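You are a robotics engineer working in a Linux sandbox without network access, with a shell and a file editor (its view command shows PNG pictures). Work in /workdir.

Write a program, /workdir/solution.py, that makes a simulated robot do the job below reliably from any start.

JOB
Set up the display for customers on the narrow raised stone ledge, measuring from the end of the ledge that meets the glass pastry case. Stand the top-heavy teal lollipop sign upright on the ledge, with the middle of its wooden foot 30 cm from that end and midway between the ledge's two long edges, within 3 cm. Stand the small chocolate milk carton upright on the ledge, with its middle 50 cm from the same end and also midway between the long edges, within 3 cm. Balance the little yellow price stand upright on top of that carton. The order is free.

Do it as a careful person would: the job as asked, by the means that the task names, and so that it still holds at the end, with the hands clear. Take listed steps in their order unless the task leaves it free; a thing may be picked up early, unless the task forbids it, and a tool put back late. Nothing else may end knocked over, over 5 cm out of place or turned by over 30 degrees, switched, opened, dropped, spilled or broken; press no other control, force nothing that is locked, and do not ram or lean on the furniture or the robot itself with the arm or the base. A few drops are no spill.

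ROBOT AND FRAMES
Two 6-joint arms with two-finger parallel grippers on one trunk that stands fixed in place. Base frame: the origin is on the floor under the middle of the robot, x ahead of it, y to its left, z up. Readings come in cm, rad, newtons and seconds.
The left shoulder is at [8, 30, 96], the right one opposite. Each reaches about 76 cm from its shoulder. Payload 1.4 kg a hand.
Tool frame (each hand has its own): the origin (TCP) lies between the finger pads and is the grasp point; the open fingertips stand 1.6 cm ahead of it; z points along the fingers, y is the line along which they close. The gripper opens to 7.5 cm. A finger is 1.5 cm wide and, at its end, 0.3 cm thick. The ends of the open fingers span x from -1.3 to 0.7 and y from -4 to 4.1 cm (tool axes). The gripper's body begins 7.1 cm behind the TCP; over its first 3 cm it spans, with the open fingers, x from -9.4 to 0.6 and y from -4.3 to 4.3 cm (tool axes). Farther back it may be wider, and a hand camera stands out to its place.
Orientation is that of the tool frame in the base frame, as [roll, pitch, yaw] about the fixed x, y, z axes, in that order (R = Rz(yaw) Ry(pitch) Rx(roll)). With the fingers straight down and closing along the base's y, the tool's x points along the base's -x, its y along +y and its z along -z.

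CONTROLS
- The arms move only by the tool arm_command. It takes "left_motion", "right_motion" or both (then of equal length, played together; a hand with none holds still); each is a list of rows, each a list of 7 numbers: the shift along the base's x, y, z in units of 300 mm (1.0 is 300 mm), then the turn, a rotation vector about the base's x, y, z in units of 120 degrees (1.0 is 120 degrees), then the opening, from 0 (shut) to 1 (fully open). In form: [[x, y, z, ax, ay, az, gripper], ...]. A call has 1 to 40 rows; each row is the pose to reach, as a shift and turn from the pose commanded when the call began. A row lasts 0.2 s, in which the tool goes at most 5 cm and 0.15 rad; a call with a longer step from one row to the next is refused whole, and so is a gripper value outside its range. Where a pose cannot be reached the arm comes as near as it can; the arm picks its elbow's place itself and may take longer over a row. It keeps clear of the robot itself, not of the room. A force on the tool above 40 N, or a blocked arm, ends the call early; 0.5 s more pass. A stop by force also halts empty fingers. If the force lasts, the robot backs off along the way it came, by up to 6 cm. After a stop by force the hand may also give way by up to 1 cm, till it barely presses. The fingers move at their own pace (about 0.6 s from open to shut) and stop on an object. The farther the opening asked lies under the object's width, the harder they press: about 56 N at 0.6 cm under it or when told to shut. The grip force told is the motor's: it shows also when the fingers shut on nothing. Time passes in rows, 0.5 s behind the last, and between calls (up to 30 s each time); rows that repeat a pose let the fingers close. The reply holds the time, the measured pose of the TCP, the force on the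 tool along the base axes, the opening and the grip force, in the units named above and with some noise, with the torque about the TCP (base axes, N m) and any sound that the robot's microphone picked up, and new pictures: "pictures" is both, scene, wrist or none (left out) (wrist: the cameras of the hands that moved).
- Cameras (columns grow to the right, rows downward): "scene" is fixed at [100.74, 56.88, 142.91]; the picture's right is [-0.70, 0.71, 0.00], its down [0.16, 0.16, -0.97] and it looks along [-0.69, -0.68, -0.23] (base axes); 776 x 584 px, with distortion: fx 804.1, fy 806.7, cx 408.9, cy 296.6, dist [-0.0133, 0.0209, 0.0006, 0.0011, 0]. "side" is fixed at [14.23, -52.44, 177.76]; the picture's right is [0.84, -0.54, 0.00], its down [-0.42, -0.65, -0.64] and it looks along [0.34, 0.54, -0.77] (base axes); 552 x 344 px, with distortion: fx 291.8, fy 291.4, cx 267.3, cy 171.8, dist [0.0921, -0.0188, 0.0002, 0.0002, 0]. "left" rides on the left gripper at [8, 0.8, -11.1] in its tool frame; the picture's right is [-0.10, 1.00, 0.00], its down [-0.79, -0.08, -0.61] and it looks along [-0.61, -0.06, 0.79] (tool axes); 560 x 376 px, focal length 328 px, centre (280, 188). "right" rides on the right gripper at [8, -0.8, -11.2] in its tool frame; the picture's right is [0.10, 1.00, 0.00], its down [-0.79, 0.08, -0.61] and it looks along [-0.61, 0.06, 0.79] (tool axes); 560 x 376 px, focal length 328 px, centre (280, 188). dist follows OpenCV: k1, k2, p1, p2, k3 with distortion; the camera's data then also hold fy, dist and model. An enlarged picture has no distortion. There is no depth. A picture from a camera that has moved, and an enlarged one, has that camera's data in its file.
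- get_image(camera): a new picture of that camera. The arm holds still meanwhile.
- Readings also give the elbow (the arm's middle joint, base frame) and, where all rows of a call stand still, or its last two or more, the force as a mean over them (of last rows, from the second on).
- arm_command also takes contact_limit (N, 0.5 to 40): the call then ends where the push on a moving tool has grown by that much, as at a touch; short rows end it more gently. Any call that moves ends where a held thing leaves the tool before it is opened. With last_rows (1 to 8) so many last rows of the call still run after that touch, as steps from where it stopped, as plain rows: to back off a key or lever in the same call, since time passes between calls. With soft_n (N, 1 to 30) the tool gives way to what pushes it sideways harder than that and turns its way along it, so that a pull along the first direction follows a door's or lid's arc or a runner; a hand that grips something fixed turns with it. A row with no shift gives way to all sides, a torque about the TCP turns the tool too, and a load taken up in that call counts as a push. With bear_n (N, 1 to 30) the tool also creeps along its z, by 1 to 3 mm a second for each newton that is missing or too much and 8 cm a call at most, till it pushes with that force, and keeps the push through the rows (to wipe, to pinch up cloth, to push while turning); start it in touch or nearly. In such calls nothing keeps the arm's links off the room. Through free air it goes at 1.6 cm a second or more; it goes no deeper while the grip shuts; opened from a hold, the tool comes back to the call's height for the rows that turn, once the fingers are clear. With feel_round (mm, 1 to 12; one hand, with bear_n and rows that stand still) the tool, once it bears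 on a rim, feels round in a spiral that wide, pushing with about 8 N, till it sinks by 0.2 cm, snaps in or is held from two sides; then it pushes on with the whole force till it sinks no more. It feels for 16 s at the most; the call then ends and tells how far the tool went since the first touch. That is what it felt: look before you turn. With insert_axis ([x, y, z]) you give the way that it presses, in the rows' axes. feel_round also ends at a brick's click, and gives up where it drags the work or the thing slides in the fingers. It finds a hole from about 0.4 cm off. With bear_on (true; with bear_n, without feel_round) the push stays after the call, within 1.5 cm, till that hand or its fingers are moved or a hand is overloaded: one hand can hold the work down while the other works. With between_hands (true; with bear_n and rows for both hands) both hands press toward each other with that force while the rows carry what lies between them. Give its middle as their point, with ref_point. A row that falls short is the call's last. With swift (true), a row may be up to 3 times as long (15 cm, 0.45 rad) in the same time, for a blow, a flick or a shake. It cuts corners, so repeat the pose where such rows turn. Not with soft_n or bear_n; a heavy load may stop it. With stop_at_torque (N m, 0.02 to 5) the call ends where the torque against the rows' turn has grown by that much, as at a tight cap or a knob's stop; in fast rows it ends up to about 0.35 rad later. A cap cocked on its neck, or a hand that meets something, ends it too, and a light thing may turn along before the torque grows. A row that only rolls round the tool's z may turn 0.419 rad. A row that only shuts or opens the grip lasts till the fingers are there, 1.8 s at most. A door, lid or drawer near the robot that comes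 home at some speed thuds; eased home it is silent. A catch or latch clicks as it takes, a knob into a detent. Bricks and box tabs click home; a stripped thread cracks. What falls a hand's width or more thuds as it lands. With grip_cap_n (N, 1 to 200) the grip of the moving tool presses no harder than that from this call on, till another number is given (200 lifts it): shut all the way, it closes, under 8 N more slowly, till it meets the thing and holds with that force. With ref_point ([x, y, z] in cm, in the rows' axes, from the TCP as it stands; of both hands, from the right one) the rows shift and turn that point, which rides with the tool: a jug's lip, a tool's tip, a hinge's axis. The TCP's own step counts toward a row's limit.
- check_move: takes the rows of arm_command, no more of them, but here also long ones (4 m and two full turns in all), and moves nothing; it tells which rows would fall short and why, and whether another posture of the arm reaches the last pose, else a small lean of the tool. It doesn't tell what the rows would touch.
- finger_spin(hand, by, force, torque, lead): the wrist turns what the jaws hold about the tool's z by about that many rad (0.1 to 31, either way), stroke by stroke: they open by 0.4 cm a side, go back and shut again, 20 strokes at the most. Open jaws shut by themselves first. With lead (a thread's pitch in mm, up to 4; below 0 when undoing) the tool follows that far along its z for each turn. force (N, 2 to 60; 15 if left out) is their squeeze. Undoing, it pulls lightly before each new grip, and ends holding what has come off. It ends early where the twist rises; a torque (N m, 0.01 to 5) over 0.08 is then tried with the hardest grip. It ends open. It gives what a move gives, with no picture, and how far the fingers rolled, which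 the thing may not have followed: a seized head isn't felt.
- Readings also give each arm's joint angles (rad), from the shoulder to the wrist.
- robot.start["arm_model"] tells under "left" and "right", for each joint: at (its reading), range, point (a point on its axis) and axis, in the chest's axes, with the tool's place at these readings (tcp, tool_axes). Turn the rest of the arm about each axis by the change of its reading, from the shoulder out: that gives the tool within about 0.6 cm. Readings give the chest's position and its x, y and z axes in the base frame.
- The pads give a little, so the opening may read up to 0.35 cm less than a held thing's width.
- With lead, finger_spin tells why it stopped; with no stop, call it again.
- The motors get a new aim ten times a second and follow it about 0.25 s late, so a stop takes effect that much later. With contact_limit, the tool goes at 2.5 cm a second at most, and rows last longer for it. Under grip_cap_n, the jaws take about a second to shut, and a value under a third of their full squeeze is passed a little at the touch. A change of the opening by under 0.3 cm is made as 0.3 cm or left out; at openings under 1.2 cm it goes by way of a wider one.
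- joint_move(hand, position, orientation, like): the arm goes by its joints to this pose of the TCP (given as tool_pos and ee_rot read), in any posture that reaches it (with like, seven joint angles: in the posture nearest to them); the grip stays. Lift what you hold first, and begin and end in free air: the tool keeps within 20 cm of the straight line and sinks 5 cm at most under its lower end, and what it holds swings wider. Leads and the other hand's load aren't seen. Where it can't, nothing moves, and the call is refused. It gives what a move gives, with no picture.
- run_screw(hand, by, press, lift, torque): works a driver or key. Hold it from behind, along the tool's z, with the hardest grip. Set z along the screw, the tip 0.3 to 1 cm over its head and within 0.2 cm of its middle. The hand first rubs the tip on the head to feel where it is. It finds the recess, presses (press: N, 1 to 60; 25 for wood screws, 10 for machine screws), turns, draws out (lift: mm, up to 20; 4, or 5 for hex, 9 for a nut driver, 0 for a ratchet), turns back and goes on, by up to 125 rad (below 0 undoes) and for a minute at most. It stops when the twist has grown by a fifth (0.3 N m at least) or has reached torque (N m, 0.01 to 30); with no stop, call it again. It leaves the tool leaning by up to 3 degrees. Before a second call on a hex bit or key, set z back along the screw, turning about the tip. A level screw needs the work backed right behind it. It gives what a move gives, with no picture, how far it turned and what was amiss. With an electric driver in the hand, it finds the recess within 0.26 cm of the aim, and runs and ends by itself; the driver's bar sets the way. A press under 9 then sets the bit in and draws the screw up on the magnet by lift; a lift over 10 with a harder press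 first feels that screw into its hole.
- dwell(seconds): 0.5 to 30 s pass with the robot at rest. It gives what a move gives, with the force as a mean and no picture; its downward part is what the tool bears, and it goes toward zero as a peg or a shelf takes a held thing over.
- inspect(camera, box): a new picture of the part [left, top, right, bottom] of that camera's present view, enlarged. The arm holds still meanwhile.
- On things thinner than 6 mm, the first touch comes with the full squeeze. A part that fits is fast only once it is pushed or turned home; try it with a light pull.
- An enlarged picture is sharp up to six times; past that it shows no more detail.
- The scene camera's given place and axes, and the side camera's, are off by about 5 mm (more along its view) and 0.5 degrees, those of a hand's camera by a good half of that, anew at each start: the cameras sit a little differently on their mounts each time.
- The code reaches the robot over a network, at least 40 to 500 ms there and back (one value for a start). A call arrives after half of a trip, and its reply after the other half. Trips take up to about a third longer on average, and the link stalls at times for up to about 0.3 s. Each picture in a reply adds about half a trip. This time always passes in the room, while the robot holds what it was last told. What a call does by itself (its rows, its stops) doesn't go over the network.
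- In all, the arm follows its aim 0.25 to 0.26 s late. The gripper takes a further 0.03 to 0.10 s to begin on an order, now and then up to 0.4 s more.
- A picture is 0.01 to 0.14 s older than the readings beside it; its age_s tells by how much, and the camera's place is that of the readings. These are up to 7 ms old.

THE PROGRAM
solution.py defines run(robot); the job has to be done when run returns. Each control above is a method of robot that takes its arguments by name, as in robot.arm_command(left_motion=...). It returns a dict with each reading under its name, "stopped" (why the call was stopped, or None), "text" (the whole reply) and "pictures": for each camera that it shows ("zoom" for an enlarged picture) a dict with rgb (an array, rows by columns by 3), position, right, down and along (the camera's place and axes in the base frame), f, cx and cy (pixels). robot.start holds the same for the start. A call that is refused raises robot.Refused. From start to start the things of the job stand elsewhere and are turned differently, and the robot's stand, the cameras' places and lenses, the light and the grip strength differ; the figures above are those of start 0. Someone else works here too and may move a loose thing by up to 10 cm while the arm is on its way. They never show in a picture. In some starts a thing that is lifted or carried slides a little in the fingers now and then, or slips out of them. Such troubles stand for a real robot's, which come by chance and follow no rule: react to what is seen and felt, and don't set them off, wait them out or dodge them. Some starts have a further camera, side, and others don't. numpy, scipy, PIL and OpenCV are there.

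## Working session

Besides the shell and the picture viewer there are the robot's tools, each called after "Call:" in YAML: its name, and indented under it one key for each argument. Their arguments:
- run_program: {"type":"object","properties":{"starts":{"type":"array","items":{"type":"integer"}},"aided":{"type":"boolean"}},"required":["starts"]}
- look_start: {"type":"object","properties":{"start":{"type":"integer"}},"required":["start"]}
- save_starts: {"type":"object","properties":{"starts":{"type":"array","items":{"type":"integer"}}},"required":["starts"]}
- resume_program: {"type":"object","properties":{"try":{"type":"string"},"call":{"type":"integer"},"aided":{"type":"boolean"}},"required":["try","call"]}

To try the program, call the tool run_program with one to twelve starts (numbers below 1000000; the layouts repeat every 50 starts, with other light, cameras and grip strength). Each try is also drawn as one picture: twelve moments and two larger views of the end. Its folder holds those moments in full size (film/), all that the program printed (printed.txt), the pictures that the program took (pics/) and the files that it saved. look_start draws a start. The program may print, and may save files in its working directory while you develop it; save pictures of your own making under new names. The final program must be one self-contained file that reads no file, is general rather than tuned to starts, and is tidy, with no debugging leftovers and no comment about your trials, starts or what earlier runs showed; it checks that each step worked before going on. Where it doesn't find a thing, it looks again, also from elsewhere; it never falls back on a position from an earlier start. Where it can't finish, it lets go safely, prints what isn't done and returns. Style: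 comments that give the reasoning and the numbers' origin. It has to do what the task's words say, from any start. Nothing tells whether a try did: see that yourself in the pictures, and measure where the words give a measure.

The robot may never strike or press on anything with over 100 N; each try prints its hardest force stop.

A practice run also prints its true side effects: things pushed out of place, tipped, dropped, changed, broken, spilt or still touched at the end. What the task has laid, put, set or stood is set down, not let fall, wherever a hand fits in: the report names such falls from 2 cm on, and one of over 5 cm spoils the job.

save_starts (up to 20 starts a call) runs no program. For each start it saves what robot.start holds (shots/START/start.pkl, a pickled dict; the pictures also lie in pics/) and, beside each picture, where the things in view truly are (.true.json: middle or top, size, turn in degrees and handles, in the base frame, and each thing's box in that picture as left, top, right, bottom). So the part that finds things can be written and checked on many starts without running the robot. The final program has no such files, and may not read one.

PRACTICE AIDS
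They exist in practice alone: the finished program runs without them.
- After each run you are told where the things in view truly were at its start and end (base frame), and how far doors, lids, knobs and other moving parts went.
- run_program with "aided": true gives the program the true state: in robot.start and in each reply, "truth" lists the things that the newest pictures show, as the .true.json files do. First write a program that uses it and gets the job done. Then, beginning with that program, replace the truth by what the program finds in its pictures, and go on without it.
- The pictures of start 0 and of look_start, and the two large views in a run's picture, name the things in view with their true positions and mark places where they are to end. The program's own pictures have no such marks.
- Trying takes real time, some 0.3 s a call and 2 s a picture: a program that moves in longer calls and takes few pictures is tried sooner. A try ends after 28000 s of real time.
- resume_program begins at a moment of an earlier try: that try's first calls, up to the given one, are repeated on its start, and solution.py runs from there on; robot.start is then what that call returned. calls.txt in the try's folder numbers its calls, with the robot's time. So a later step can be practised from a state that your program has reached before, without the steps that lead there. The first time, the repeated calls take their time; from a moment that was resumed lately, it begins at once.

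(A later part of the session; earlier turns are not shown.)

View /workdir/dev/m1.png

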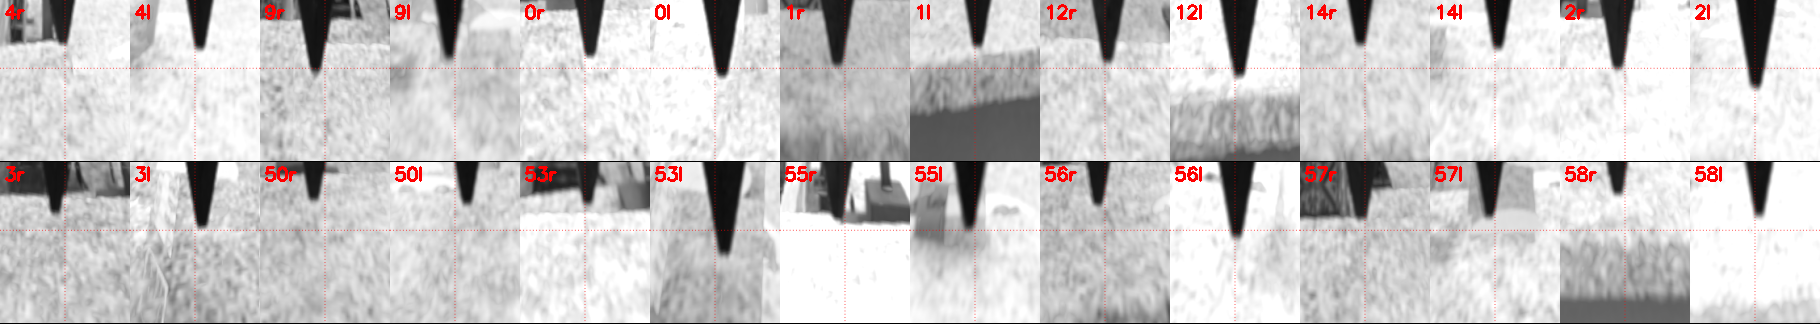

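```bash
cd /workdir/dev/src; wc -l *.py; cat 10_base.py
```

```text
  201 10_base.py
  148 20_see.py
  229 25_find.py
  180 30_plan.py
   61 40_hand.py
   90 90_aided.py
  909 total
from itertools import product

import cv2
import numpy as np
from scipy.spatial.transform import Rotation

# ----------------------------------------------------------------------------
# Measures (cm). Sizes of the things and the counter were measured on enlarged
# pictures; where anything stands is always taken from the cameras.
# ----------------------------------------------------------------------------
GOAL_FROM_END = {"sign": 30.0, "carton": 50.0}      # from the job's words
LEDGE_WIDTH, LEDGE_THICK = 14.0, 2.5
FRONT_SETBACK = 8.3      # the orange front lies so far behind the ledge's near edge
END_OVERHANG = 0.4       # and the stone ends so far beyond the orange front
CARTON_HEIGHT = 8.5
FULL_OPENING = 7.5

# Boxes (low corner, high corner) in a thing's own frame: origin in the middle
# of its foot, x along its long side, z up.
PARTS = {
    "sign": [((-4.0, -3.2, 0.0), (4.0, 3.2, 0.6)),          # foot plate
             ((-1.8, -1.75, 0.6), (1.8, 1.75, 2.9)),        # block
             ((-0.5, -0.5, 2.9), (0.5, 0.5, 11.3)),         # round post
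             ((-6.2, -0.5, 11.3), (6.2, 0.15, 24.9))],      # board, teal towards -y
    "carton": [((-3.0, -2.0, 0.0), (3.0, 2.0, CARTON_HEIGHT))],
    "stand": [((-3.4, -0.6, 0.0), (3.4, 0.6, 3.2))],
}
UP = np.array([0.0, 0.0, 1.0])


def turn(vector):
    """Rotation matrices of rotation vectors, for any leading shape."""
    vector = np.asarray(vector, float)
    matrices = Rotation.from_rotvec(vector.reshape(-1, 3)).as_matrix()
    return matrices.reshape(vector.shape[:-1] + (3, 3))


def turn_vector(matrix):
    vectors = Rotation.from_matrix(matrix.reshape(-1, 3, 3)).as_rotvec()
    return vectors.reshape(matrix.shape[:-2] + (3,))


def spin(yaw):
    return turn(np.multiply.outer(yaw, UP))


def flip(matrix):
    return np.swapaxes(matrix, -1, -2)


def apply(matrix, vector):
    return np.einsum("...ij,...j->...i", matrix, vector)


def wrap(angle, period=2 * np.pi):
    return (angle + period / 2) % period - period / 2


def tool_axes(heading, dip):
    """Fingers pointing along `heading`, `dip` below level, and closing level."""
    level = np.array([[0.0, 0, 1], [0, 1, 0], [-1, 0, 0]])
    return spin(heading) @ turn(np.multiply.outer(dip, [0.0, 1, 0])) @ level


class Thing:
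    """A thing's kind, the place of its foot's middle and its axes."""

    def __init__(self, kind, place, axes):
        self.kind, self.place, self.axes = kind, np.array(place, float), axes

    @property
    def yaw(self):
        return np.arctan2(self.axes[1, 0], self.axes[0, 0])

    def boxes(self):
        """(centre, axes, half size) of each part."""
        return [(self.place + self.axes @ np.add(low, high) / 2, self.axes, np.subtract(high, low) / 2)
                for low, high in PARTS[self.kind]]


class Ledge:
    """The ledge runs along y: x of its near edge, y of its end, z of its top."""

    def __init__(self, near, end, top):
        self.near, self.end, self.top = near, end, top

    def spot(self, from_end):
        return np.array([self.near + LEDGE_WIDTH / 2, self.end + from_end, self.top])

    def boxes(self):
        near, end, top = self.near, self.end, self.top
        spans = [((near, end, top - LEDGE_THICK), (near + LEDGE_WIDTH, end + 200, top)),
                 ((near + FRONT_SETBACK, end, 0), (near + 80, end + 200, top - 1)),    # counter and crockery
                 ((near + LEDGE_WIDTH + 4, end, 0), (near + 80, end + 200, top + 25)),  # till and machines
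                 ((near - 2, end - 100, 0), (near + 80, end, top + 35))]                # pastry case
        return [(np.add(low, high) / 2, np.eye(3), np.subtract(high, low) / 2) for low, high in spans]


def all_boxes(things):
    return [box for thing in things for box in thing.boxes()]


def clearance(centres, radii, boxes):
    """Smallest gap between spheres (..., n, 3) and boxes, for each leading index."""
    gap = np.full(centres.shape[:-2], 99.0)
    for centre, axes, half in boxes:
        beyond = np.abs((centres - centre) @ axes) - half
        distance = np.linalg.norm(np.maximum(beyond, 0), axis=-1) + np.minimum(beyond.max(-1), 0)
        gap = np.minimum(gap, (distance - radii).min(-1))
    return gap


def chain(start, end, count):
    return np.linspace(np.array(start, float), np.array(end, float), count)


def hand_spheres(opening):
    """The hand as spheres (x, y, z, radius) in the tool frame, from its data sheet and pictures."""
    rows = [chain((-1.5, 0, -11.3, 0.8), (7.5, 0, -12, 0.8), 7),        # camera rod
            chain((8.75, -0.9, -12.2, 1.85), (8.75, 0.9, -12.2, 1.85), 2),   # camera, on either side
            chain((-4.4, 0, -10, 3.2), (-4.4, 0, -17, 3.4), 3)]         # grip and roll motors
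    for x in np.linspace(-8.2, -0.6, 4):                                # finger rails
        rows.append(chain((x, -3.4, -7.9, 1.6), (x, 3.4, -7.9, 1.6), 4))
    for side in (-1, 1):
        def finger(x, z, radius, out=0.0):
            return x, side * (opening / 2 + radius + out), z, radius
        rows += [chain(finger(0.4, 1.3, 0.3), finger(0.0, -5.6, 0.6), 9),       # lower edge
                 chain(finger(-1.0, 1.3, 0.3), finger(-3.6, -2.4, 0.6), 6),     # upper edge
                 chain(finger(-3.6, -2.4, 0.6), finger(-8.7, -5.9, 0.8), 6),
                 chain(finger(-0.5, -1.5, 0.5), finger(-0.4, -5.7, 1.0, 0.9), 5),   # outer rib
                 chain(finger(-0.4, -5.9, 1.0, 0.9), finger(-8.6, -6.0, 0.9, 0.9), 6)]
    return np.vstack(rows)


class Arm:
    """Kinematics of one arm, for many postures at once."""

    JOINTS = [0, 1, 3, 4, 5, 6]     # the third of the seven readings is no joint
    # Kept from each joint's limits (rad). At the elbow, 0.4 leaves 1 cm of reach for corrections.
    RESERVE = np.array([0.1, 0.1, 0.4, 0.06, 0.15, 0.05])

    def __init__(self, model, chest):
        self.zero = np.array(model["at"])[self.JOINTS]
        self.limits = np.array(model["range"])[self.JOINTS]
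        self.points = np.array(model["point"])[self.JOINTS] + chest
        self.axes = np.array(model["axis"])[self.JOINTS]
        self.axes /= np.linalg.norm(self.axes, axis=1, keepdims=True)
        self.tcp = np.array(model["tcp"]) + chest
        self.tool = Rotation.from_matrix(np.array(model["tool_axes"]).T).as_matrix()
        self.bias = np.zeros(6)     # how far each joint truly stands beyond its reading

    def forward(self, joints):
        """Tool place and axes, and each joint's point and axis."""
        axes, shift, points, directions = np.eye(3), np.zeros(joints.shape[:-1] + (3,)), [], []
        for i in range(6):
            point = apply(axes, self.points[i]) + shift
            axes = axes @ turn(np.multiply.outer(joints[..., i] + self.bias[i] - self.zero[i], self.axes[i]))
            shift = point - apply(axes, self.points[i])
            points.append(point)
            directions.append(apply(axes, self.axes[i]))
        return apply(axes, self.tcp) + shift, axes @ self.tool, np.stack(points, -2), np.stack(directions, -2)

    def jacobian(self, joints):
        place, axes, points, directions = self.forward(joints)
        return place, axes, flip(np.concatenate([np.cross(directions, place[..., None, :] - points), directions], -1))

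    def error(self, joints):
        """Shift and turn that take the tool from where it is read to where it truly is."""
        (place, axes), (read_place, read_axes) = (self.forward(angles)[:2] for angles in (joints, joints - self.bias))
        return place - read_place, axes @ flip(read_axes)

    def inverse(self, place, axes, reserve=1.0):
        """Elbow-up joint angles for tool poses, and whether each pose is reached."""
        place = np.asarray(place, float)
        joints = np.broadcast_to([0, 0.3, 1.2, 0.3, np.pi / 2, 0], place.shape[:-1] + (6,)).copy()
        wrist = place - apply(axes, [4.4, 0, 16.7]) - self.points[0]
        joints[..., 0] = np.arctan2(wrist[..., 1], wrist[..., 0]) * self.axes[0, 2]
        weight = np.array([1, 1, 1, 20, 20, 20.0])      # a radian counts as 20 cm
        low, high = self.limits[:, 0] + reserve * self.RESERVE, self.limits[:, 1] - reserve * self.RESERVE
        for _ in range(16):
            now, now_axes, jac = self.jacobian(joints)
            error = np.concatenate([place - now, turn_vector(axes @ flip(now_axes))], -1) * weight
            jac = jac * weight[:, None]
            step = np.linalg.solve(flip(jac) @ jac + 0.3 * np.eye(6), flip(jac) @ error[..., None])[..., 0]
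            step *= np.minimum(1, 0.5 / (np.abs(step).max(-1, keepdims=True) + 1e-9))
            joints = np.clip(joints + step, low, high)
        return joints, np.linalg.norm(error, axis=-1) < 0.05

    def slack(self, joints):
        """How far the tightest joint is from its reserve (rad)."""
        return (np.minimum(joints - self.limits[:, 0], self.limits[:, 1] - joints) - self.RESERVE).min(-1)

    def spheres(self, joints, extra):
        """Centres and radii of forearm, wrist and the tool-frame spheres `extra`."""
        place, axes, points, _ = self.forward(joints)
        elbow, pitch, motor = points[..., 2, :], points[..., 3, :], points[..., 4, :]
        wrist = place - apply(axes, [4.4, 0, 16.7])
        links = [elbow + (pitch - elbow) * share for share in np.linspace(0, 1, 6)]
        links += [(pitch + wrist) / 2, motor, wrist + 1.7 * (motor - wrist)]
        hand = place[..., None, :] + extra[:, :3] @ flip(axes)
        return np.concatenate([np.stack(links, -2), hand], -2), np.r_[np.full(len(links), 4.3), extra[:, 3]]
```

```bash
cd /workdir/dev/src; cat 20_see.py
```

```text
# ----------------------------------------------------------------------------
# Pictures
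# ----------------------------------------------------------------------------
# In the plane of log(red/green) and log(blue/green), with the granite as the
# origin, each material keeps its direction; gloss only draws it towards the
# origin. Per colour: that direction and the half width of its window (degrees),
# and the distances from the origin over which its score rises from 0 to 1.
COLOURS = {"teal": (174, 24, 0.10, 0.35), "green": (-135, 34, 0.08, 0.30), "card": (-86, 14, 0.12, 0.40),
           "ochre": (-68, 13, 0.18, 0.45), "wood": (-50, 18, 0.22, 0.50), "orange": (-62, 16, 0.55, 0.95)}
FAR = 999.0


def unit(vectors):
    return vectors / np.linalg.norm(vectors, axis=-1, keepdims=True)


def ramp(values, low, high):
    return np.clip((values - low) / (high - low), 0, 1)


def sample(image, pixels):
    """Values of a float picture at pixels of any leading shape; zero outside."""
    flat = pixels.reshape(-1, 2)
    padded = np.zeros(((len(flat) // 1024 + 1) * 1024, 2), np.float32)     # remap wants a modest 2-d grid
    padded[:len(flat)] = np.clip(flat, -9, 9999)
    values = cv2.remap(image, padded.reshape(-1, 1024, 2), None, cv2.INTER_LINEAR)
    return values.reshape((-1,) + image.shape[2:])[:len(flat)].reshape(pixels.shape[:-1] + image.shape[2:])


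def corners(box):
    centre, axes, half = box
    return centre + (np.array(list(product((-1, 1), repeat=3))) * half) @ axes.T


def hand_outline(opening):
    """Convex pieces of the hand that its own camera sees, in the tool frame."""
    pieces = [np.array(list(product((0.6, -9.4), (-4.3, 4.3), (-6.2, -7.5))))]
    finger = np.array([[0.7, 0, 1.6], [0.7, 0.3, 1.6], [-1.3, 0, 1.6], [-1.3, 0.3, 1.6], [0.6, 0, -7.2],
                       [0.6, 2.3, -5.0], [0.6, 2.8, -6.3], [0.6, 2.6, -7.4], [-9.4, 0, -5.8], [-9.4, 2.6, -6.2]])
    return pieces + [(finger + [0, opening / 2, 0]) * [1, side, 1] for side in (-1, 1)]


def camera_axes(picture):
    return Rotation.from_matrix(np.column_stack([picture[key] for key in ("right", "down", "along")])).as_matrix()


class View:
    """A hand camera's picture, with the camera's place and axes (columns: right, down, along)."""

    def __init__(self, picture, place, axes):
        self.rgb = np.ascontiguousarray(picture["rgb"], dtype=np.uint8)
        self.focal, self.centre = picture["f"], np.array([picture["cx"], picture["cy"]]) - 0.5
        self.place, self.axes = place, axes
        smooth = cv2.GaussianBlur(self.rgb.astype(np.float32), (0, 0), 0.9) + 4     # + 4 calms the darkest pixels
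        self.light = cv2.GaussianBlur((self.rgb / np.float32(255)) ** 2, (0, 0), 0.7)      # edges blur evenly in this scale
        self.tint = np.log(smooth[..., ::2] / smooth[..., 1:2])
        self.depth = np.full(self.rgb.shape[:2], FAR, np.float32)      # how far each pixel's sight is free

    def white(self):
        """The granite's tint: the commonest one among the bright, pale pixels."""
        tints = self.tint[self.light[..., 1] > np.median(self.light[..., 1])]
        white = np.zeros(2)
        for radius in (0.3, 0.15, 0.08):
            near = np.linalg.norm(tints - white, axis=1) < radius
            white = np.median(tints[near], axis=0) if near.any() else white
        return white

    def classify(self, white):
        red, blue = np.moveaxis(self.tint - np.float32(white), -1, 0)
        hue, strength = np.degrees(np.arctan2(blue, red)), np.hypot(red, blue)
        self.scores = {name: ramp(np.abs(wrap(hue - middle, 360)), width, 0.4 * width) * ramp(strength, pale, full)
                       for name, (middle, width, pale, full) in COLOURS.items()}

    def local(self, points):
        return (points - self.place) @ self.axes

    def project(self, points):
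        local = self.local(points)
        return self.focal * local[..., :2] / np.maximum(local[..., 2:], 1.0) + self.centre

    def cover(self, depth, points, distance=0.0):
        """Mark in `depth` that the convex hull of `points` hides what lies beyond `distance`."""
        if self.local(points)[:, 2].max() > 1:
            mask = np.zeros(depth.shape, np.uint8)
            hull = cv2.convexHull(np.round(self.project(points)).astype(np.int32))
            cv2.fillConvexPoly(mask, hull, 1)
            cv2.polylines(mask, [hull], True, 1, int(self.focal / 50))      # 0.6 degrees of margin
            depth[(mask > 0) & (depth > distance)] = distance

    def sight(self, ledge, others):
        """The free sight that the own hand, the ledge's front and other things leave."""
        depth = self.depth.copy()
        if self.place[2] < ledge.top + 1:
            ahead = self.place[1] + np.linspace(-40, 40, 81)
            front = np.array(list(product([ledge.near], ahead, (ledge.top, ledge.top - 20))))
            front = front[self.local(front)[:, 2] > 1]
            if len(front):
                self.cover(depth, front)
        for box in all_boxes(others):
            self.cover(depth, corners(box), self.local(box[0])[2] + 1.5)
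        return depth

    def sees(self, depth, points):
        distance = self.local(points)[..., 2]
        return (distance > 2) & (sample(depth, self.project(points)) > np.minimum(distance, 200))


def straight_edges(view):
    """For each long straight edge: the normal of the plane of sight through it, its middle ray and its error (rad)."""
    grey = cv2.cvtColor(view.rgb, cv2.COLOR_RGB2GRAY)
    warmth = np.clip(128 + 70 * (view.tint[..., 0] - view.tint[..., 1]), 0, 255).astype(np.uint8)
    found = [cv2.createLineSegmentDetector().detect(image)[0] for image in (grey, warmth)]
    ends = np.concatenate([lines.reshape(-1, 2, 2) for lines in found if lines is not None] + [np.zeros((1, 2, 2))])
    length = np.linalg.norm(ends[:, 1] - ends[:, 0], axis=1)
    along = ends[:, :1] + (ends[:, 1:] - ends[:, :1]) * np.linspace(0.1, 0.9, 5)[:, None]
    keep = (length > 18) & (sample(view.depth, along).min(1) > FAR - 1)
    rays = np.dstack([(ends[keep] - view.centre) / view.focal, np.ones((keep.sum(), 2))]) @ view.axes.T
    return unit(np.cross(rays[:, 0], rays[:, 1])), unit(rays.mean(1)), 0.002 + 0.25 / length[keep]


def level_by_edges(view, spread):
    """The small turn of the camera, and its covariance, that lines the room's edges up with x, y and z.

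    The counter, tiles and shelves are square to the robot. `spread` is the covariance expected beforehand.
    """
    normals, middles, sigma = straight_edges(view)
    weight = np.linalg.inv(spread)

    def misfit(correction):
        turned, ahead = normals @ flip(turn(correction)), middles @ flip(turn(correction))
        return turned, turned / np.sqrt(np.maximum(1 - ahead ** 2, 0.1))

    # The edges vote among random turns; the winner is polished by robust least squares.
    seeds = np.random.default_rng(0).multivariate_normal(np.zeros(3), 1.5 * spread, 1500)
    off = np.abs(misfit(seeds)[1]).min(-1)
    votes = (np.minimum(0.012 / sigma, 3) * np.exp(-0.5 * (off / np.hypot(sigma, 0.012)) ** 2)).sum(1)
    correction = seeds[np.argmax(votes - 0.5 * np.einsum("ni,ij,nj->n", seeds, weight, seeds))]
    for slack in (0.012, 0.008, 0.004, 0.002, 0, 0):
        turned, off = misfit(correction)
        rows, axis = np.arange(len(off)), np.abs(off).argmin(1)
        width = np.hypot(sigma, slack)
        trust = 1 / (1 + (off[rows, axis] / width / 2) ** 2) ** 2 / width ** 2
        jac = np.cross(turned, np.eye(3)[axis])
        normal = (jac.T * trust) @ jac + weight
        correction = correction - np.linalg.solve(normal, (jac.T * trust) @ turned[rows, axis] + weight @ correction)
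    return correction, np.linalg.inv(normal)
```

```bash
cd /workdir/dev/src; cat 25_find.py
```

```text
# ----------------------------------------------------------------------------
# Finding the things: a coarse painted model of each is fitted to the pictures
# ----------------------------------------------------------------------------
def sides(box, colour):
    """The four walls and the top of a box as patches."""
    (x0, y0, z0), (x1, y1, z1) = box
    ring = np.array([(x0, y0, z0), (x1, y0, z0), (x1, y1, z0), (x0, y1, z0), (x0, y0, z0)])
    walls = [(colour, 1, a, b - a, (0, 0, z1 - z0)) for a, b in zip(ring, ring[1:])]
    return walls + [(colour, 1, (x0, y0, z1), (x1 - x0, 0, 0), (0, y1 - y0, 0))]


def both_ways(patches):
    """Patches and their twins half a turn round the upright."""
    twin = np.array([-1, -1, 1])
    return patches + [(colour, sign, twin * corner, twin * right, twin * up) for colour, sign, corner, right, up in patches]


def wall(colour, sign, x0, x1, z0, z1, y):
    return colour, sign, (x0, y, z0), (x1 - x0, 0, 0), (0, 0, z1 - z0)


def end_wall(colour, sign, y0, y1, z0, z1):
    return colour, sign, (3, y0, z0), (0, y1 - y0, 0), (0, 0, z1 - z0)


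# A patch is (colour, sign, corner, rightward side, upward side) as seen from outside, in the thing's
# frame. Sign 1: it has that colour. Sign 0: mostly so. Sign -1: it must not have it, which pins down the outline.
POST = wall("wood", 1, -0.5, 0.5, 2.9, 11.3, 0)
PATCHES = {
    "sign": sides(PARTS["sign"][0], "wood") + sides(PARTS["sign"][1], "wood") + [
        wall("teal", 1, -6.1, 6.1, 11.7, 24.5, -0.5), wall("teal", -1, -6.1, 6.1, 10.0, 11.2, -0.5),
        POST, wall("wood", -1, -1.7, -0.7, 4.5, 10.5, 0), wall("wood", -1, 0.7, 1.7, 4.5, 10.5, 0)],
    "carton": both_ways([
        wall("ochre", 1, -1.4, 3, 0, 8.5, -2),
        wall("green", 1, -3, -2.6, 0, 8.5, -2), wall("green", 0, -2.6, -1.8, 0, 8.5, -2),    # stripe with dots
        wall("green", 1, -1.8, -1.4, 0, 8.5, -2),
        end_wall("green", 1, -2, -1.6, 0, 8.5), end_wall("green", 1, 1.6, 2, 0, 8.5),        # frame of two labels
        end_wall("green", 1, -1.6, 1.6, 0, 0.7), end_wall("green", 1, -1.6, 1.6, 2.8, 3.5),
        end_wall("green", 1, -1.6, 1.6, 7.75, 8.5),
        end_wall("green", -1, -1.5, 1.5, 0.8, 2.7), end_wall("green", -1, -1.5, 1.5, 3.6, 7.65),
        end_wall("green", -1, -2, 2, 8.6, 9.2), end_wall("green", -1, -2, 2, -0.7, -0.1)])
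    + sides(PARTS["carton"][0], "ochre")[4:],
    "stand": both_ways([
        wall("card", 1, -3.3, 3.3, 0.1, 3.1, 0),
        wall("card", -1, -4.3, -3.5, 0.1, 3.1, 0), wall("card", -1, 3.5, 4.3, 0.1, 3.1, 0),
        wall("card", -1, -3.3, 3.3, 3.3, 4.1, 0), wall("card", -1, -3.3, 3.3, -0.9, -0.1, 0)]),
}
WORTH = {"teal": 0.3, "green": 2.0, "card": 1.0, "ochre": 1.0, "wood": 1.0}     # evens out the colours' areas


def dots(kind, pitch):
    """Scattered points on a kind's patches, per colour and sign: points, and normals scaled by area."""
    random, rows = np.random.default_rng(0), {}
    for colour, sign, corner, right, up in PATCHES[kind]:
        counts = [int(np.clip(round(np.linalg.norm(side) / pitch), 1, 6 / pitch)) for side in (right, up)]
        cells = np.array(list(product(*map(range, counts))))
        for point in corner + (cells + random.random(cells.shape)) / counts @ [right, up]:
            rows.setdefault((colour, sign), []).append([point, np.cross(right, up) / len(cells)])
    return {(colour, sign): np.float32(found).swapaxes(0, 1) for (colour, sign), found in rows.items() if sign}


DOTS = {(kind, fine): dots(kind, 0.45 if fine else 1.0) for kind in PATCHES for fine in (False, True)}


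def compare(view, depth, kind, places, axes, slack=1):
    """For each pose: the evidence for it (pixels, roughly), the share of its colours found, the share in sight.

    With `slack`, a colour counts as found, or as absent, if it is so within that many pixels.
    """
    evidence = found = seen = facing = 0
    eye = np.float32(apply(flip(axes), view.place - places))
    brush = np.ones((2 * round(slack * view.focal / 328) + 1,) * 2, np.uint8)
    for (colour, sign), (points, normals) in DOTS[kind, slack <= 1].items():
        rays = eye[:, None] - points
        area = np.maximum((rays * normals).sum(-1), 0) / (rays ** 2).sum(-1) ** 1.5 * 328 ** 2 * WORTH[colour]
        world = places[:, None] + points @ flip(axes)
        score = sample((cv2.dilate if sign > 0 else cv2.erode)(view.scores[colour], brush), view.project(world))
        shown = area * view.sees(depth, world)
        evidence = evidence + (shown * (2 * score - 1 if sign > 0 else -1.5 * score)).sum(1)
        found = found + sign * (shown * score).sum(1)
        if sign > 0:
            seen, facing = seen + shown.sum(1), facing + area.sum(1)
    return evidence, found / (seen + 1), seen / (facing + 1)


def search(sights, kind, places, axes, modes):
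    """The pose with the most evidence, climbed to from the best seeds by ever smaller random steps."""
    random = np.random.default_rng(1)

    def evidence(places, axes, slack):
        return sum(compare(view, depth, kind, places, axes, slack)[0] for view, depth in sights)

    value = evidence(places, axes, 5)
    for scale, climbers, slack in ((1, 60, 4), (0.8, 40, 3), (0.6, 30, 2), (0.5, 12, 1), (0.35, 8, 1), (0.25, 4, 1), (0.15, 4, 1)):
        best = np.argsort(-value)[:climbers]
        tries = scale * random.normal(size=(climbers, 40, len(modes))) @ modes
        tries[:, 0] = 0
        places, axes = places[best, None] + tries[..., :3], turn(tries[..., 3:]) @ axes[best, None]
        value = evidence(places.reshape(-1, 3), axes.reshape(-1, 3, 3), slack).reshape(climbers, -1)
        chosen = np.arange(climbers), value.argmax(1)
        places, axes, value = places[chosen], axes[chosen], value[chosen]
    return Thing(kind, places[value.argmax()], axes[value.argmax()])


def outline(view, thing):
    """Points where the model's colours end in the picture: colour, point, outward normal in the picture."""
    eye = (view.place - thing.place) @ thing.axes
    canvas = np.zeros(view.depth.shape, np.uint8)
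    colours, rows = [], [np.zeros((0, 3, 3))]
    for patch in PATCHES[thing.kind]:
        colour, sign, corner, right, up = patch
        if patch is POST:       # being round, it faces every way
            right = unit(np.cross(UP, eye))
            corner = corner[2] * UP - right / 2
        if sign >= 0 and colour != "teal" and np.cross(right, up) @ (eye - corner) > 0:     # teal has a double rim
            ring = thing.place + (corner + np.array([[0, 0], [1, 0], [1, 1], [0, 1]]) @ [right, up]) @ thing.axes.T
            cv2.fillConvexPoly(canvas, np.int32(view.project(ring) * 16), list(COLOURS).index(colour) + 1, shift=4)
            for start, side, inward in zip(ring, np.roll(ring, -1, 0) - ring, np.roll(ring, 1, 0) - ring):
                count = int(min(np.linalg.norm(side) / 0.35 + 1, 20))
                points = start + np.outer((np.arange(count) + 0.5) / count, side)
                rows.append(np.stack([points, points + 0.01 * side, points + 0.01 * inward], 1))
                colours += [colour] * len(points)
    rows, colours = np.concatenate(rows), np.array(colours)
    pixels, along, inward = np.moveaxis(view.project(rows), 1, 0)
    normals = unit((along - pixels)[:, ::-1] * [1, -1] + 1e-12)
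    normals *= -np.sign(((inward - pixels) * normals).sum(1))[:, None]
    keep = np.zeros(len(rows), bool)
    for colour in set(colours):
        painted = sample(np.float32(canvas == list(COLOURS).index(colour) + 1), pixels + [[[-2.5]], [[2.5]]] * normals)
        keep |= (colours == colour) & (painted[0] > 0.9) & (painted[1] < 0.1)
    return colours[keep], rows[keep, 0], normals[keep]


def find_rims(view, depth, thing, reach):
    """Where the picture shows the model's rims: model points, outward picture normals and offsets along them (px)."""
    colours, points, normals = outline(view, thing)
    pixels = view.project(points)
    offsets = np.arange(-reach - 2, reach + 2.1, 0.5)
    lines = pixels[:, None] + offsets[:, None] * normals[:, None]
    score = np.zeros(lines.shape[:2])
    for colour in set(colours):
        score[colours == colour] = sample(view.scores[colour], lines[colours == colour])
    # A rim is the sharpest step at which the patch's colour ends.
    light = sample(view.light, lines)
    step = np.linalg.norm(light[:, 5:-3] - light[:, 3:-5], axis=-1)
    drop = score[:, :-8] - score[:, 8:]
    level = np.linalg.norm(light[:, :-8] + light[:, 8:], axis=-1) + 0.01
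    merit = np.sqrt(step / level) * ramp(drop, 0.1, 0.6) * np.exp(-0.5 * (offsets[4:-4] / reach) ** 2)
    near = step ** 4 * (np.abs(np.arange(step.shape[1]) - merit.argmax(1)[:, None]) <= 3)
    offset = near @ offsets[4:-4] / (near.sum(1) + 1e-20)
    clear = sample(depth, pixels[:, None] + (offset[:, None, None] + [[-3], [3]]) * normals[:, None]).min(1)
    keep = (merit.max(1, initial=0) > 0.1) & (clear > view.local(points)[:, 2])
    return points[keep], normals[keep], offset[keep]


def refine(view, depth, thing, expected, modes):
    """Fit a thing's rims to the picture's. `modes` are the ways (shift, turn) it may differ from `expected`."""
    weight = np.linalg.inv(modes.T @ modes)
    for reach in np.array([0.5, 0.35, 0.25, 0.15, 0.12]) * view.focal / view.local(thing.place)[2]:
        points, normals, offsets = find_rims(view, depth, thing, max(2, round(reach)))
        motions = [np.tile(axis, (len(points), 1)) for axis in np.eye(3)] + [np.cross(axis, points - thing.place) for axis in np.eye(3)]
        pixels = view.project(points)
        jac = np.stack([((view.project(points + 1e-3 * motion) - pixels) * normals).sum(1) / 1e-3 for motion in motions], 1)
        now, change = np.r_[thing.place - expected.place, turn_vector(thing.axes @ expected.axes.T)], np.zeros(6)
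        for _ in range(5):
            # Neighbouring points err alike, so each counts as a quarter of a measurement.
            width = max(0.7, reach / 3)
            trust = 0.25 / (1 + ((offsets - jac @ change) / width) ** 2) ** 2 / width ** 2
            normal = (jac.T * trust) @ jac + weight
            change = np.linalg.solve(normal, (jac.T * trust) @ offsets - weight @ now)
        thing = Thing(thing.kind, thing.place + change[:3], turn(change[3:]) @ thing.axes)
    thing.doubt = np.sqrt(np.diag(np.linalg.inv(normal)))
    thing.dbg = pixels + offsets[:, None] * normals, np.abs(offsets - jac @ change) < width
    return thing


def fit_held(view, ledge, expected, grip):
    """How a held thing sits in the fingers, whose pose is `grip`; None if it is not seen there."""
    place, axes = grip
    # It can slide between the pads and swing about the closing line, but hardly move otherwise.
    turns = np.array([0.03 * axes[:, 0], 0.12 * axes[:, 1], 0.03 * axes[:, 2], 0.06 * expected.axes[:, 2]])
    modes = np.r_[np.c_[axes.T * [[1.0], [0.3], [0.6]], np.zeros((3, 3))], np.c_[np.cross(turns, expected.place - place), turns]]
    seeds = np.random.default_rng(2).normal(size=(1500, len(modes))) @ modes
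    depth = view.sight(ledge, [])
    if expected.kind == 'carton':       # its near face is in front of the fingers
        depth[:] = FAR
    rough = search([(view, depth)], expected.kind, expected.place + seeds[:, :3], turn(seeds[:, 3:]) @ expected.axes, modes / 2)
    return refine(view, depth, rough, expected, modes), depth


def orange_share(views, points):
    """For each row of `points`, how much of it looks orange; NaN where too little of it is in sight."""
    seen = [view.sees(view.depth, points) for view in views]
    orange = sum((sample(view.scores["orange"], view.project(points)) * shown).sum(1) for view, shown in zip(views, seen))
    count = np.sum(seen, axis=(0, 2))
    return np.where(count >= 10, orange / np.maximum(count, 1), np.nan)


def step_in(places, shares):
    """Where `shares` rises from nothing to nearly all, or None. `places` lie 1 mm apart."""
    before, after = (np.convolve(shares, np.ones(12) / 12, "same")[part] for part in (slice(0, -14), slice(14, None)))
    rise = np.nan_to_num(after - before)
    best = rise.argmax()
    if rise[best] < 0.55:
        return None
    slope = np.maximum(np.nan_to_num(np.diff(shares)), 0)[max(0, best - 1):best + 15] ** 2
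    return np.average(places[max(0, best - 1):][:len(slope)], weights=slope)


def find_near_edge(views, top, low, high):
    """The x, between `low` and `high`, at which the ledge's lower front edge cuts off the orange counter."""
    across = np.arange(high, low, -0.1)
    along = np.mean([view.place[1] for view in views]) + np.arange(-45, 45, 0.5)
    points = np.stack(np.broadcast_arrays(across[:, None], along, top - LEDGE_THICK), -1)
    shares = orange_share(views, points)
    return step_in(across, shares / max(np.nanmax(shares, initial=0), 0.3))


def find_end(views, near, top):
    """The y of the ledge's end, from where the orange counter begins beside the pastry case."""
    along = np.arange(-90, -20, 0.1)
    points = np.stack(np.broadcast_arrays(near + FRONT_SETBACK, along[:, None], top - np.arange(8.5, 16, 0.25)), -1)
    shares = orange_share(views, points)
    # Pastries are orange too, but only the counter stays so for the next 8 cm.
    lasting = np.array([np.mean(np.nan_to_num(shares[i:i + 80])) for i in range(len(shares))])
    start = step_in(along, shares * (lasting > 0.6))
    return None if start is None else start - END_OVERHANG
```

```bash
cd /workdir/dev/src; cat 30_plan.py; cat 40_hand.py
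```

```text
# ----------------------------------------------------------------------------
# Planning
# ----------------------------------------------------------------------------
class Style:
    """How one kind of thing is taken."""

    def __init__(self, dips, heights, sides, slant, back, rise, force):
        self.dips, self.heights, self.sides, self.slant = np.radians(dips), heights, sides, np.radians(slant)
        self.back, self.rise, self.force = back, rise, force


STYLES = {
    "sign": Style(dips=[8, 14, 20], heights=[6.5, 7.7], sides=[(90, 1.0, 4.5, 0)], slant=[-10, 0, 10],
                  back=7.0, rise=0.0, force=45),
    "carton": Style(dips=[10, 17, 24, 31, 38], heights=[5.2, 6.2],
                    sides=[(0, 4.0, 7.5, 0), (180, 4.0, 7.5, 0), (90, 6.0, 7.5, 1.5), (-90, 6.0, 7.5, 1.5)],
                    slant=[-8, 0, 8], back=6.5, rise=3.0, force=10),
    "stand": Style(dips=[14, 20, 26, 32, 37, 42], heights=[2.5],
                   sides=[(0, 0.3, 5.0, 0), (180, 0.3, 5.0, 0)], slant=[-40, -30, -20, -10, 0, 10, 20, 30, 40],
                   back=4.0, rise=4.0, force=8),
}
MARGIN = 0.6


def between(first, second, step=2.0, angle=0.08):
    """Poses along the straight way between two poses, both ends included."""
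    vector = turn_vector(second[1] @ first[1].T)
    count = int(max(np.linalg.norm(second[0] - first[0]) / step, np.linalg.norm(vector) / angle)) + 2
    share = np.linspace(0, 1, count)[:, None]
    return first[0] + share * (second[0] - first[0]), turn(share * vector) @ first[1]


def through(poses, **steps):
    legs = [between(a, b, **steps) for a, b in zip(poses, poses[1:])]
    return (np.concatenate([legs[0][0][:1]] + [leg[0][1:] for leg in legs]),
            np.concatenate([legs[0][1][:1]] + [leg[1][1:] for leg in legs]))


def thing_spheres(thing, pose):
    """A held thing as spheres in the frame of the tool at `pose`."""
    rows = []
    for centre, axes, half in thing.boxes():
        grid = np.meshgrid(*[np.linspace(-h, h, int(h) + 2) for h in half])
        rows.append((centre + np.stack(grid, -1).reshape(-1, 3) @ axes.T - pose[0]) @ pose[1])
    rows = np.vstack(rows)
    return np.c_[rows, np.zeros(len(rows))]


def backed_off(place, axes, back, rise):
    ahead = axes[..., :, 2] * [1, 1, 0]
    return place - back * ahead / np.linalg.norm(ahead, axis=-1, keepdims=True) + rise * UP


def rate_grips(arm, style, opening, places, axes, boxes):
    """Cost of coming to each grip pose and leaving it with open fingers; infinite where that fails."""
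    start = backed_off(places, axes, style.back, style.rise)
    way = np.stack([places + share * (start - places) for share in np.linspace(0, 1, 5)] + [places + 1.5 * UP], 1)
    joints, reached = arm.inverse(way, np.broadcast_to(axes[:, None], way.shape + (3,)))
    gap = clearance(*arm.spheres(joints[:, :5], hand_spheres(opening)), boxes).min(1)
    cost = 3 * np.maximum(0, 1.6 - gap) + 4 * np.maximum(0, 0.25 - arm.slack(joints).min(1))
    return np.where(reached.all(1) & (gap > MARGIN), cost, np.inf)


class Transfer:
    aside = False

    def __init__(self, **fields):
        self.__dict__.update(fields)


def carry_way(arm, pick, put, load, width, fixed, loose):
    """The lowest clear way from `pick` to `put` with a load, as a list of poses."""
    hand = hand_spheres(width)
    floor = max(pick[0][2], put[0][2])
    for lift in (2.0, 3.5, 5.2, 7.0, 10.5):
        for pull in (0.0, 3.0):
            poses = [pick] + [(np.array([p[0] - pull, p[1], floor + lift]), a) for p, a in (pick, put)] + [put]
            way = through(poses)
            joints, reached = arm.inverse(*way, reserve=0.6)
            if not reached.all():
                continue
            centres = way[0][:, None] + load[:, :3] @ flip(way[1])
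            aloft = way[0][:, 2] > floor + lift - 0.01
            if (clearance(*arm.spheres(joints, hand), fixed + loose).min() > MARGIN
                    and clearance(centres[aloft], load[:, 3], loose).min() > 1.8):
                return poses
    return None


def plan_transfer(arms, ledge, thing, goal, others, put_headings=np.radians(np.arange(-70, 71, 10.0))):
    """Ways to take `thing` to the place `goal` with one hand, the best first."""
    style, fixed, loose = STYLES[thing.kind], ledge.boxes(), all_boxes(others)
    options = []
    for name, arm in arms.items():
        for side, width, opening, side_cost in style.sides:
            grid = np.meshgrid(style.slant, style.dips, style.heights, indexing="ij")
            slant, dip, height = (g.ravel() for g in grid)
            heading = wrap(thing.yaw + np.radians(side) + slant)
            if np.abs(heading).min() > 1.7:
                continue
            own = thing.boxes()[3:]         # the sign's board, which the hand passes under
            axes = tool_axes(heading, dip)
            places = thing.place + np.outer(height, UP)
            cost = rate_grips(arm, style, opening, places, axes, fixed + loose + own)
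            cost += side_cost + (slant / 0.3) ** 2 * (1 if thing.kind == "stand" else 4) + 0.5 * np.abs(dip - style.dips[-2])
            for i in np.argsort(cost):
                if np.isfinite(cost[i]):
                    options.append((cost[i], name, width, opening, side, slant[i], dip[i], height[i], (places[i], axes[i])))
    ends, found = {}, []
    for cost, name, width, opening, side, slant, dip, height, pick in options:
        heading = thing.yaw + np.radians(side) + slant
        key = name, dip, height, opening, slant if thing.kind == "sign" else 0
        if key not in ends:
            headings = np.array([slant]) if thing.kind == "sign" else put_headings
            axes = tool_axes(headings, np.full(len(headings), dip))
            places = np.tile(goal + height * UP, (len(headings), 1))
            own = Thing("sign", goal, spin(-np.pi / 2)).boxes()[3:] if thing.kind == "sign" else []
            ends[key] = headings, places, axes, rate_grips(arms[name], style, opening, places, axes, fixed + loose + own)
        headings, places, axes, end_cost = ends[key]
        total = cost + end_cost + 0.3 * np.abs(wrap(headings - heading))
        for j in np.argsort(total)[:3]:
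            if np.isfinite(total[j]):
                found.append(Transfer(cost=total[j], hand=name, width=width, opening=opening, side=np.radians(side),
                                      slant=slant, dip=dip, height=height, pick=pick, put=(places[j], axes[j])))
    for plan in sorted(found, key=lambda plan: plan.cost)[:30]:
        # Closing fingers swing the carton and the stand square to their pads; the round post stays as it is.
        held = thing if thing.kind == "sign" else Thing(thing.kind, thing.place, spin(thing.yaw + plan.slant))
        plan.load = thing_spheres(held, plan.pick)
        plan.way = carry_way(arms[plan.hand], plan.pick, plan.put, plan.load, plan.width, fixed, loose)
        if plan.way:
            plan.kind, plan.goal = thing.kind, goal
            plan.result = Thing(thing.kind, goal, plan.put[1] @ plan.pick[1].T @ held.axes)
            return plan
    return None


def goal_of(kind, ledge, things):
    return things["carton"].place + CARTON_HEIGHT * UP if kind == "stand" else ledge.spot(GOAL_FROM_END[kind])


def crowds(thing, others):
    """Whether a thing would stand within 1.5 cm of another."""
    spheres = thing_spheres(thing, (np.zeros(3), np.eye(3)))
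    return clearance(spheres[:, :3], spheres[:, 3], all_boxes(others)) < 1.5


def next_transfer(arms, ledge, things, todo):
    """The next move: the first open step if it and the one after go well, else one that makes them easier."""
    steps = todo[:1] if todo[0] == "sign" else todo

    def others(state, kind):
        return [thing for name, thing in state.items() if name != kind]

    def outlook(state):
        state, total, first = dict(state), 0.0, None
        for kind in steps:
            plan = plan_transfer(arms, ledge, state[kind], goal_of(kind, ledge, state), others(state, kind))
            if plan is None or (kind != "stand" and crowds(plan.result, others(state, kind))):
                return total + (40 if first else 80), first
            total, first, state[kind] = total + max(0, plan.cost - 3.5), first or plan, plan.result
        return total, first

    best_cost, best = outlook(things)
    for kind in reversed(todo):
        here = things[kind].place * [1, 1, 0] + ledge.top * UP
        spots = [ledge.spot(GOAL_FROM_END["carton"] + along) + [across, 0, 0]
                 for along in (12, 16, 21, 27, 34, 41, -9) for across in (0, -2.5)]
        for spot in sorted(spots + [here], key=lambda spot: np.linalg.norm(spot - here)):
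            for heading in np.radians([-30, 30, 0] if kind == "stand" else [0]):
                if best_cost < 1.5 or (best and best.kind == kind and best_cost < 4.0 and best.aside):
                    return best
                aside = plan_transfer(arms, ledge, things[kind], spot, others(things, kind), heading + np.radians([-10.0, 0, 10]))
                if aside is None or crowds(aside.result, others(things, kind)):
                    continue
                cost = 1.0 + max(0, aside.cost - 3.5) + outlook({**things, kind: aside.result})[0]
                if cost < best_cost:
                    best_cost, best, aside.aside = cost, aside, True
    return best


# ----------------------------------------------------------------------------
# A hand: its readings corrected by what its camera sees, and its moves
# ----------------------------------------------------------------------------
class Hand:
    # The readings are off by some degrees, nearly all of it in the wrist's three joints.
    FIRST_DOUBT = np.diag(np.radians([0.45, 0.4, 0.4, 2.2, 1.7, 2.8]) ** 2)
    DRIFT = np.diag(np.radians([0.03, 0.03, 0.03, 0.15, 0.15, 0.15]) ** 2)     # from picture to picture
    SCATTER = np.eye(3) * np.radians(0.35) ** 2     # what offsets of the joints leave unexplained

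    def __init__(self, robot, name):
        self.robot, self.name, start = robot, name, robot.start
        self.arm = Arm(start["arm_model"][name], np.array(start["chest position"]))
        self.doubt, self.whites = self.FIRST_DOUBT, []
        self.opening, self.load = FULL_OPENING, None
        self.read(start)
        picture = start["pictures"][name]
        self.lens = self.axes.T @ (picture["position"] - self.place)
        self.lens_axes = self.axes.T @ camera_axes(picture)

    def read(self, reply):
        self.reply, self.width = reply, reply[self.name + "_width"]
        self.joints = np.array(reply[self.name + "_joint angles"], float)[Arm.JOINTS]
        self.read_place = np.array(reply[self.name + "_tool_pos"], float)
        self.read_axes = Rotation.from_euler("xyz", reply[self.name + "_ee_rot"]).as_matrix()
        shift, twist = self.arm.error(self.joints)
        self.place, self.axes = self.read_place + shift, twist @ self.read_axes

    @property
    def pose(self):
        return self.place, self.axes

    def view_of(self, picture, axes):
        """A view from the camera of the hand, were the hand turned to `axes`."""
        view = View(picture, self.place + axes @ self.lens, axes @ self.read_axes.T @ camera_axes(picture))
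        for piece in hand_outline(self.width):
            view.cover(view.depth, self.place + piece @ axes.T)
        return view

    def look(self, things=()):
        """Take a picture, and learn from the room's edges in it how the hand is truly turned."""
        self.read(self.robot.get_image(camera=self.name))
        picture = self.reply["pictures"][self.name]
        view = self.view_of(picture, self.axes)
        for centre, axes, half in all_boxes(things):        # their edges are not square to the room
            view.cover(view.depth, corners((centre, axes, half + 0.5)))
        # One step of a Kalman filter on the joints' offsets.
        jac, doubt = self.arm.jacobian(self.joints)[2][3:], self.doubt + self.DRIFT
        spread = jac @ doubt @ jac.T + self.SCATTER
        correction, left = level_by_edges(view, spread)
        gain = doubt @ jac.T @ np.linalg.inv(spread)
        self.arm.bias = self.arm.bias + gain @ correction
        self.doubt = doubt - gain @ (spread - left) @ gain.T
        self.seen_axes = turn(correction) @ self.axes
        self.read(self.reply)
        view = self.view_of(picture, self.seen_axes)
        if len(self.whites) < 2:        # the first pictures are full of granite
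            self.whites.append(view.white())
        view.classify(np.mean(self.whites, axis=0))
        return view
```

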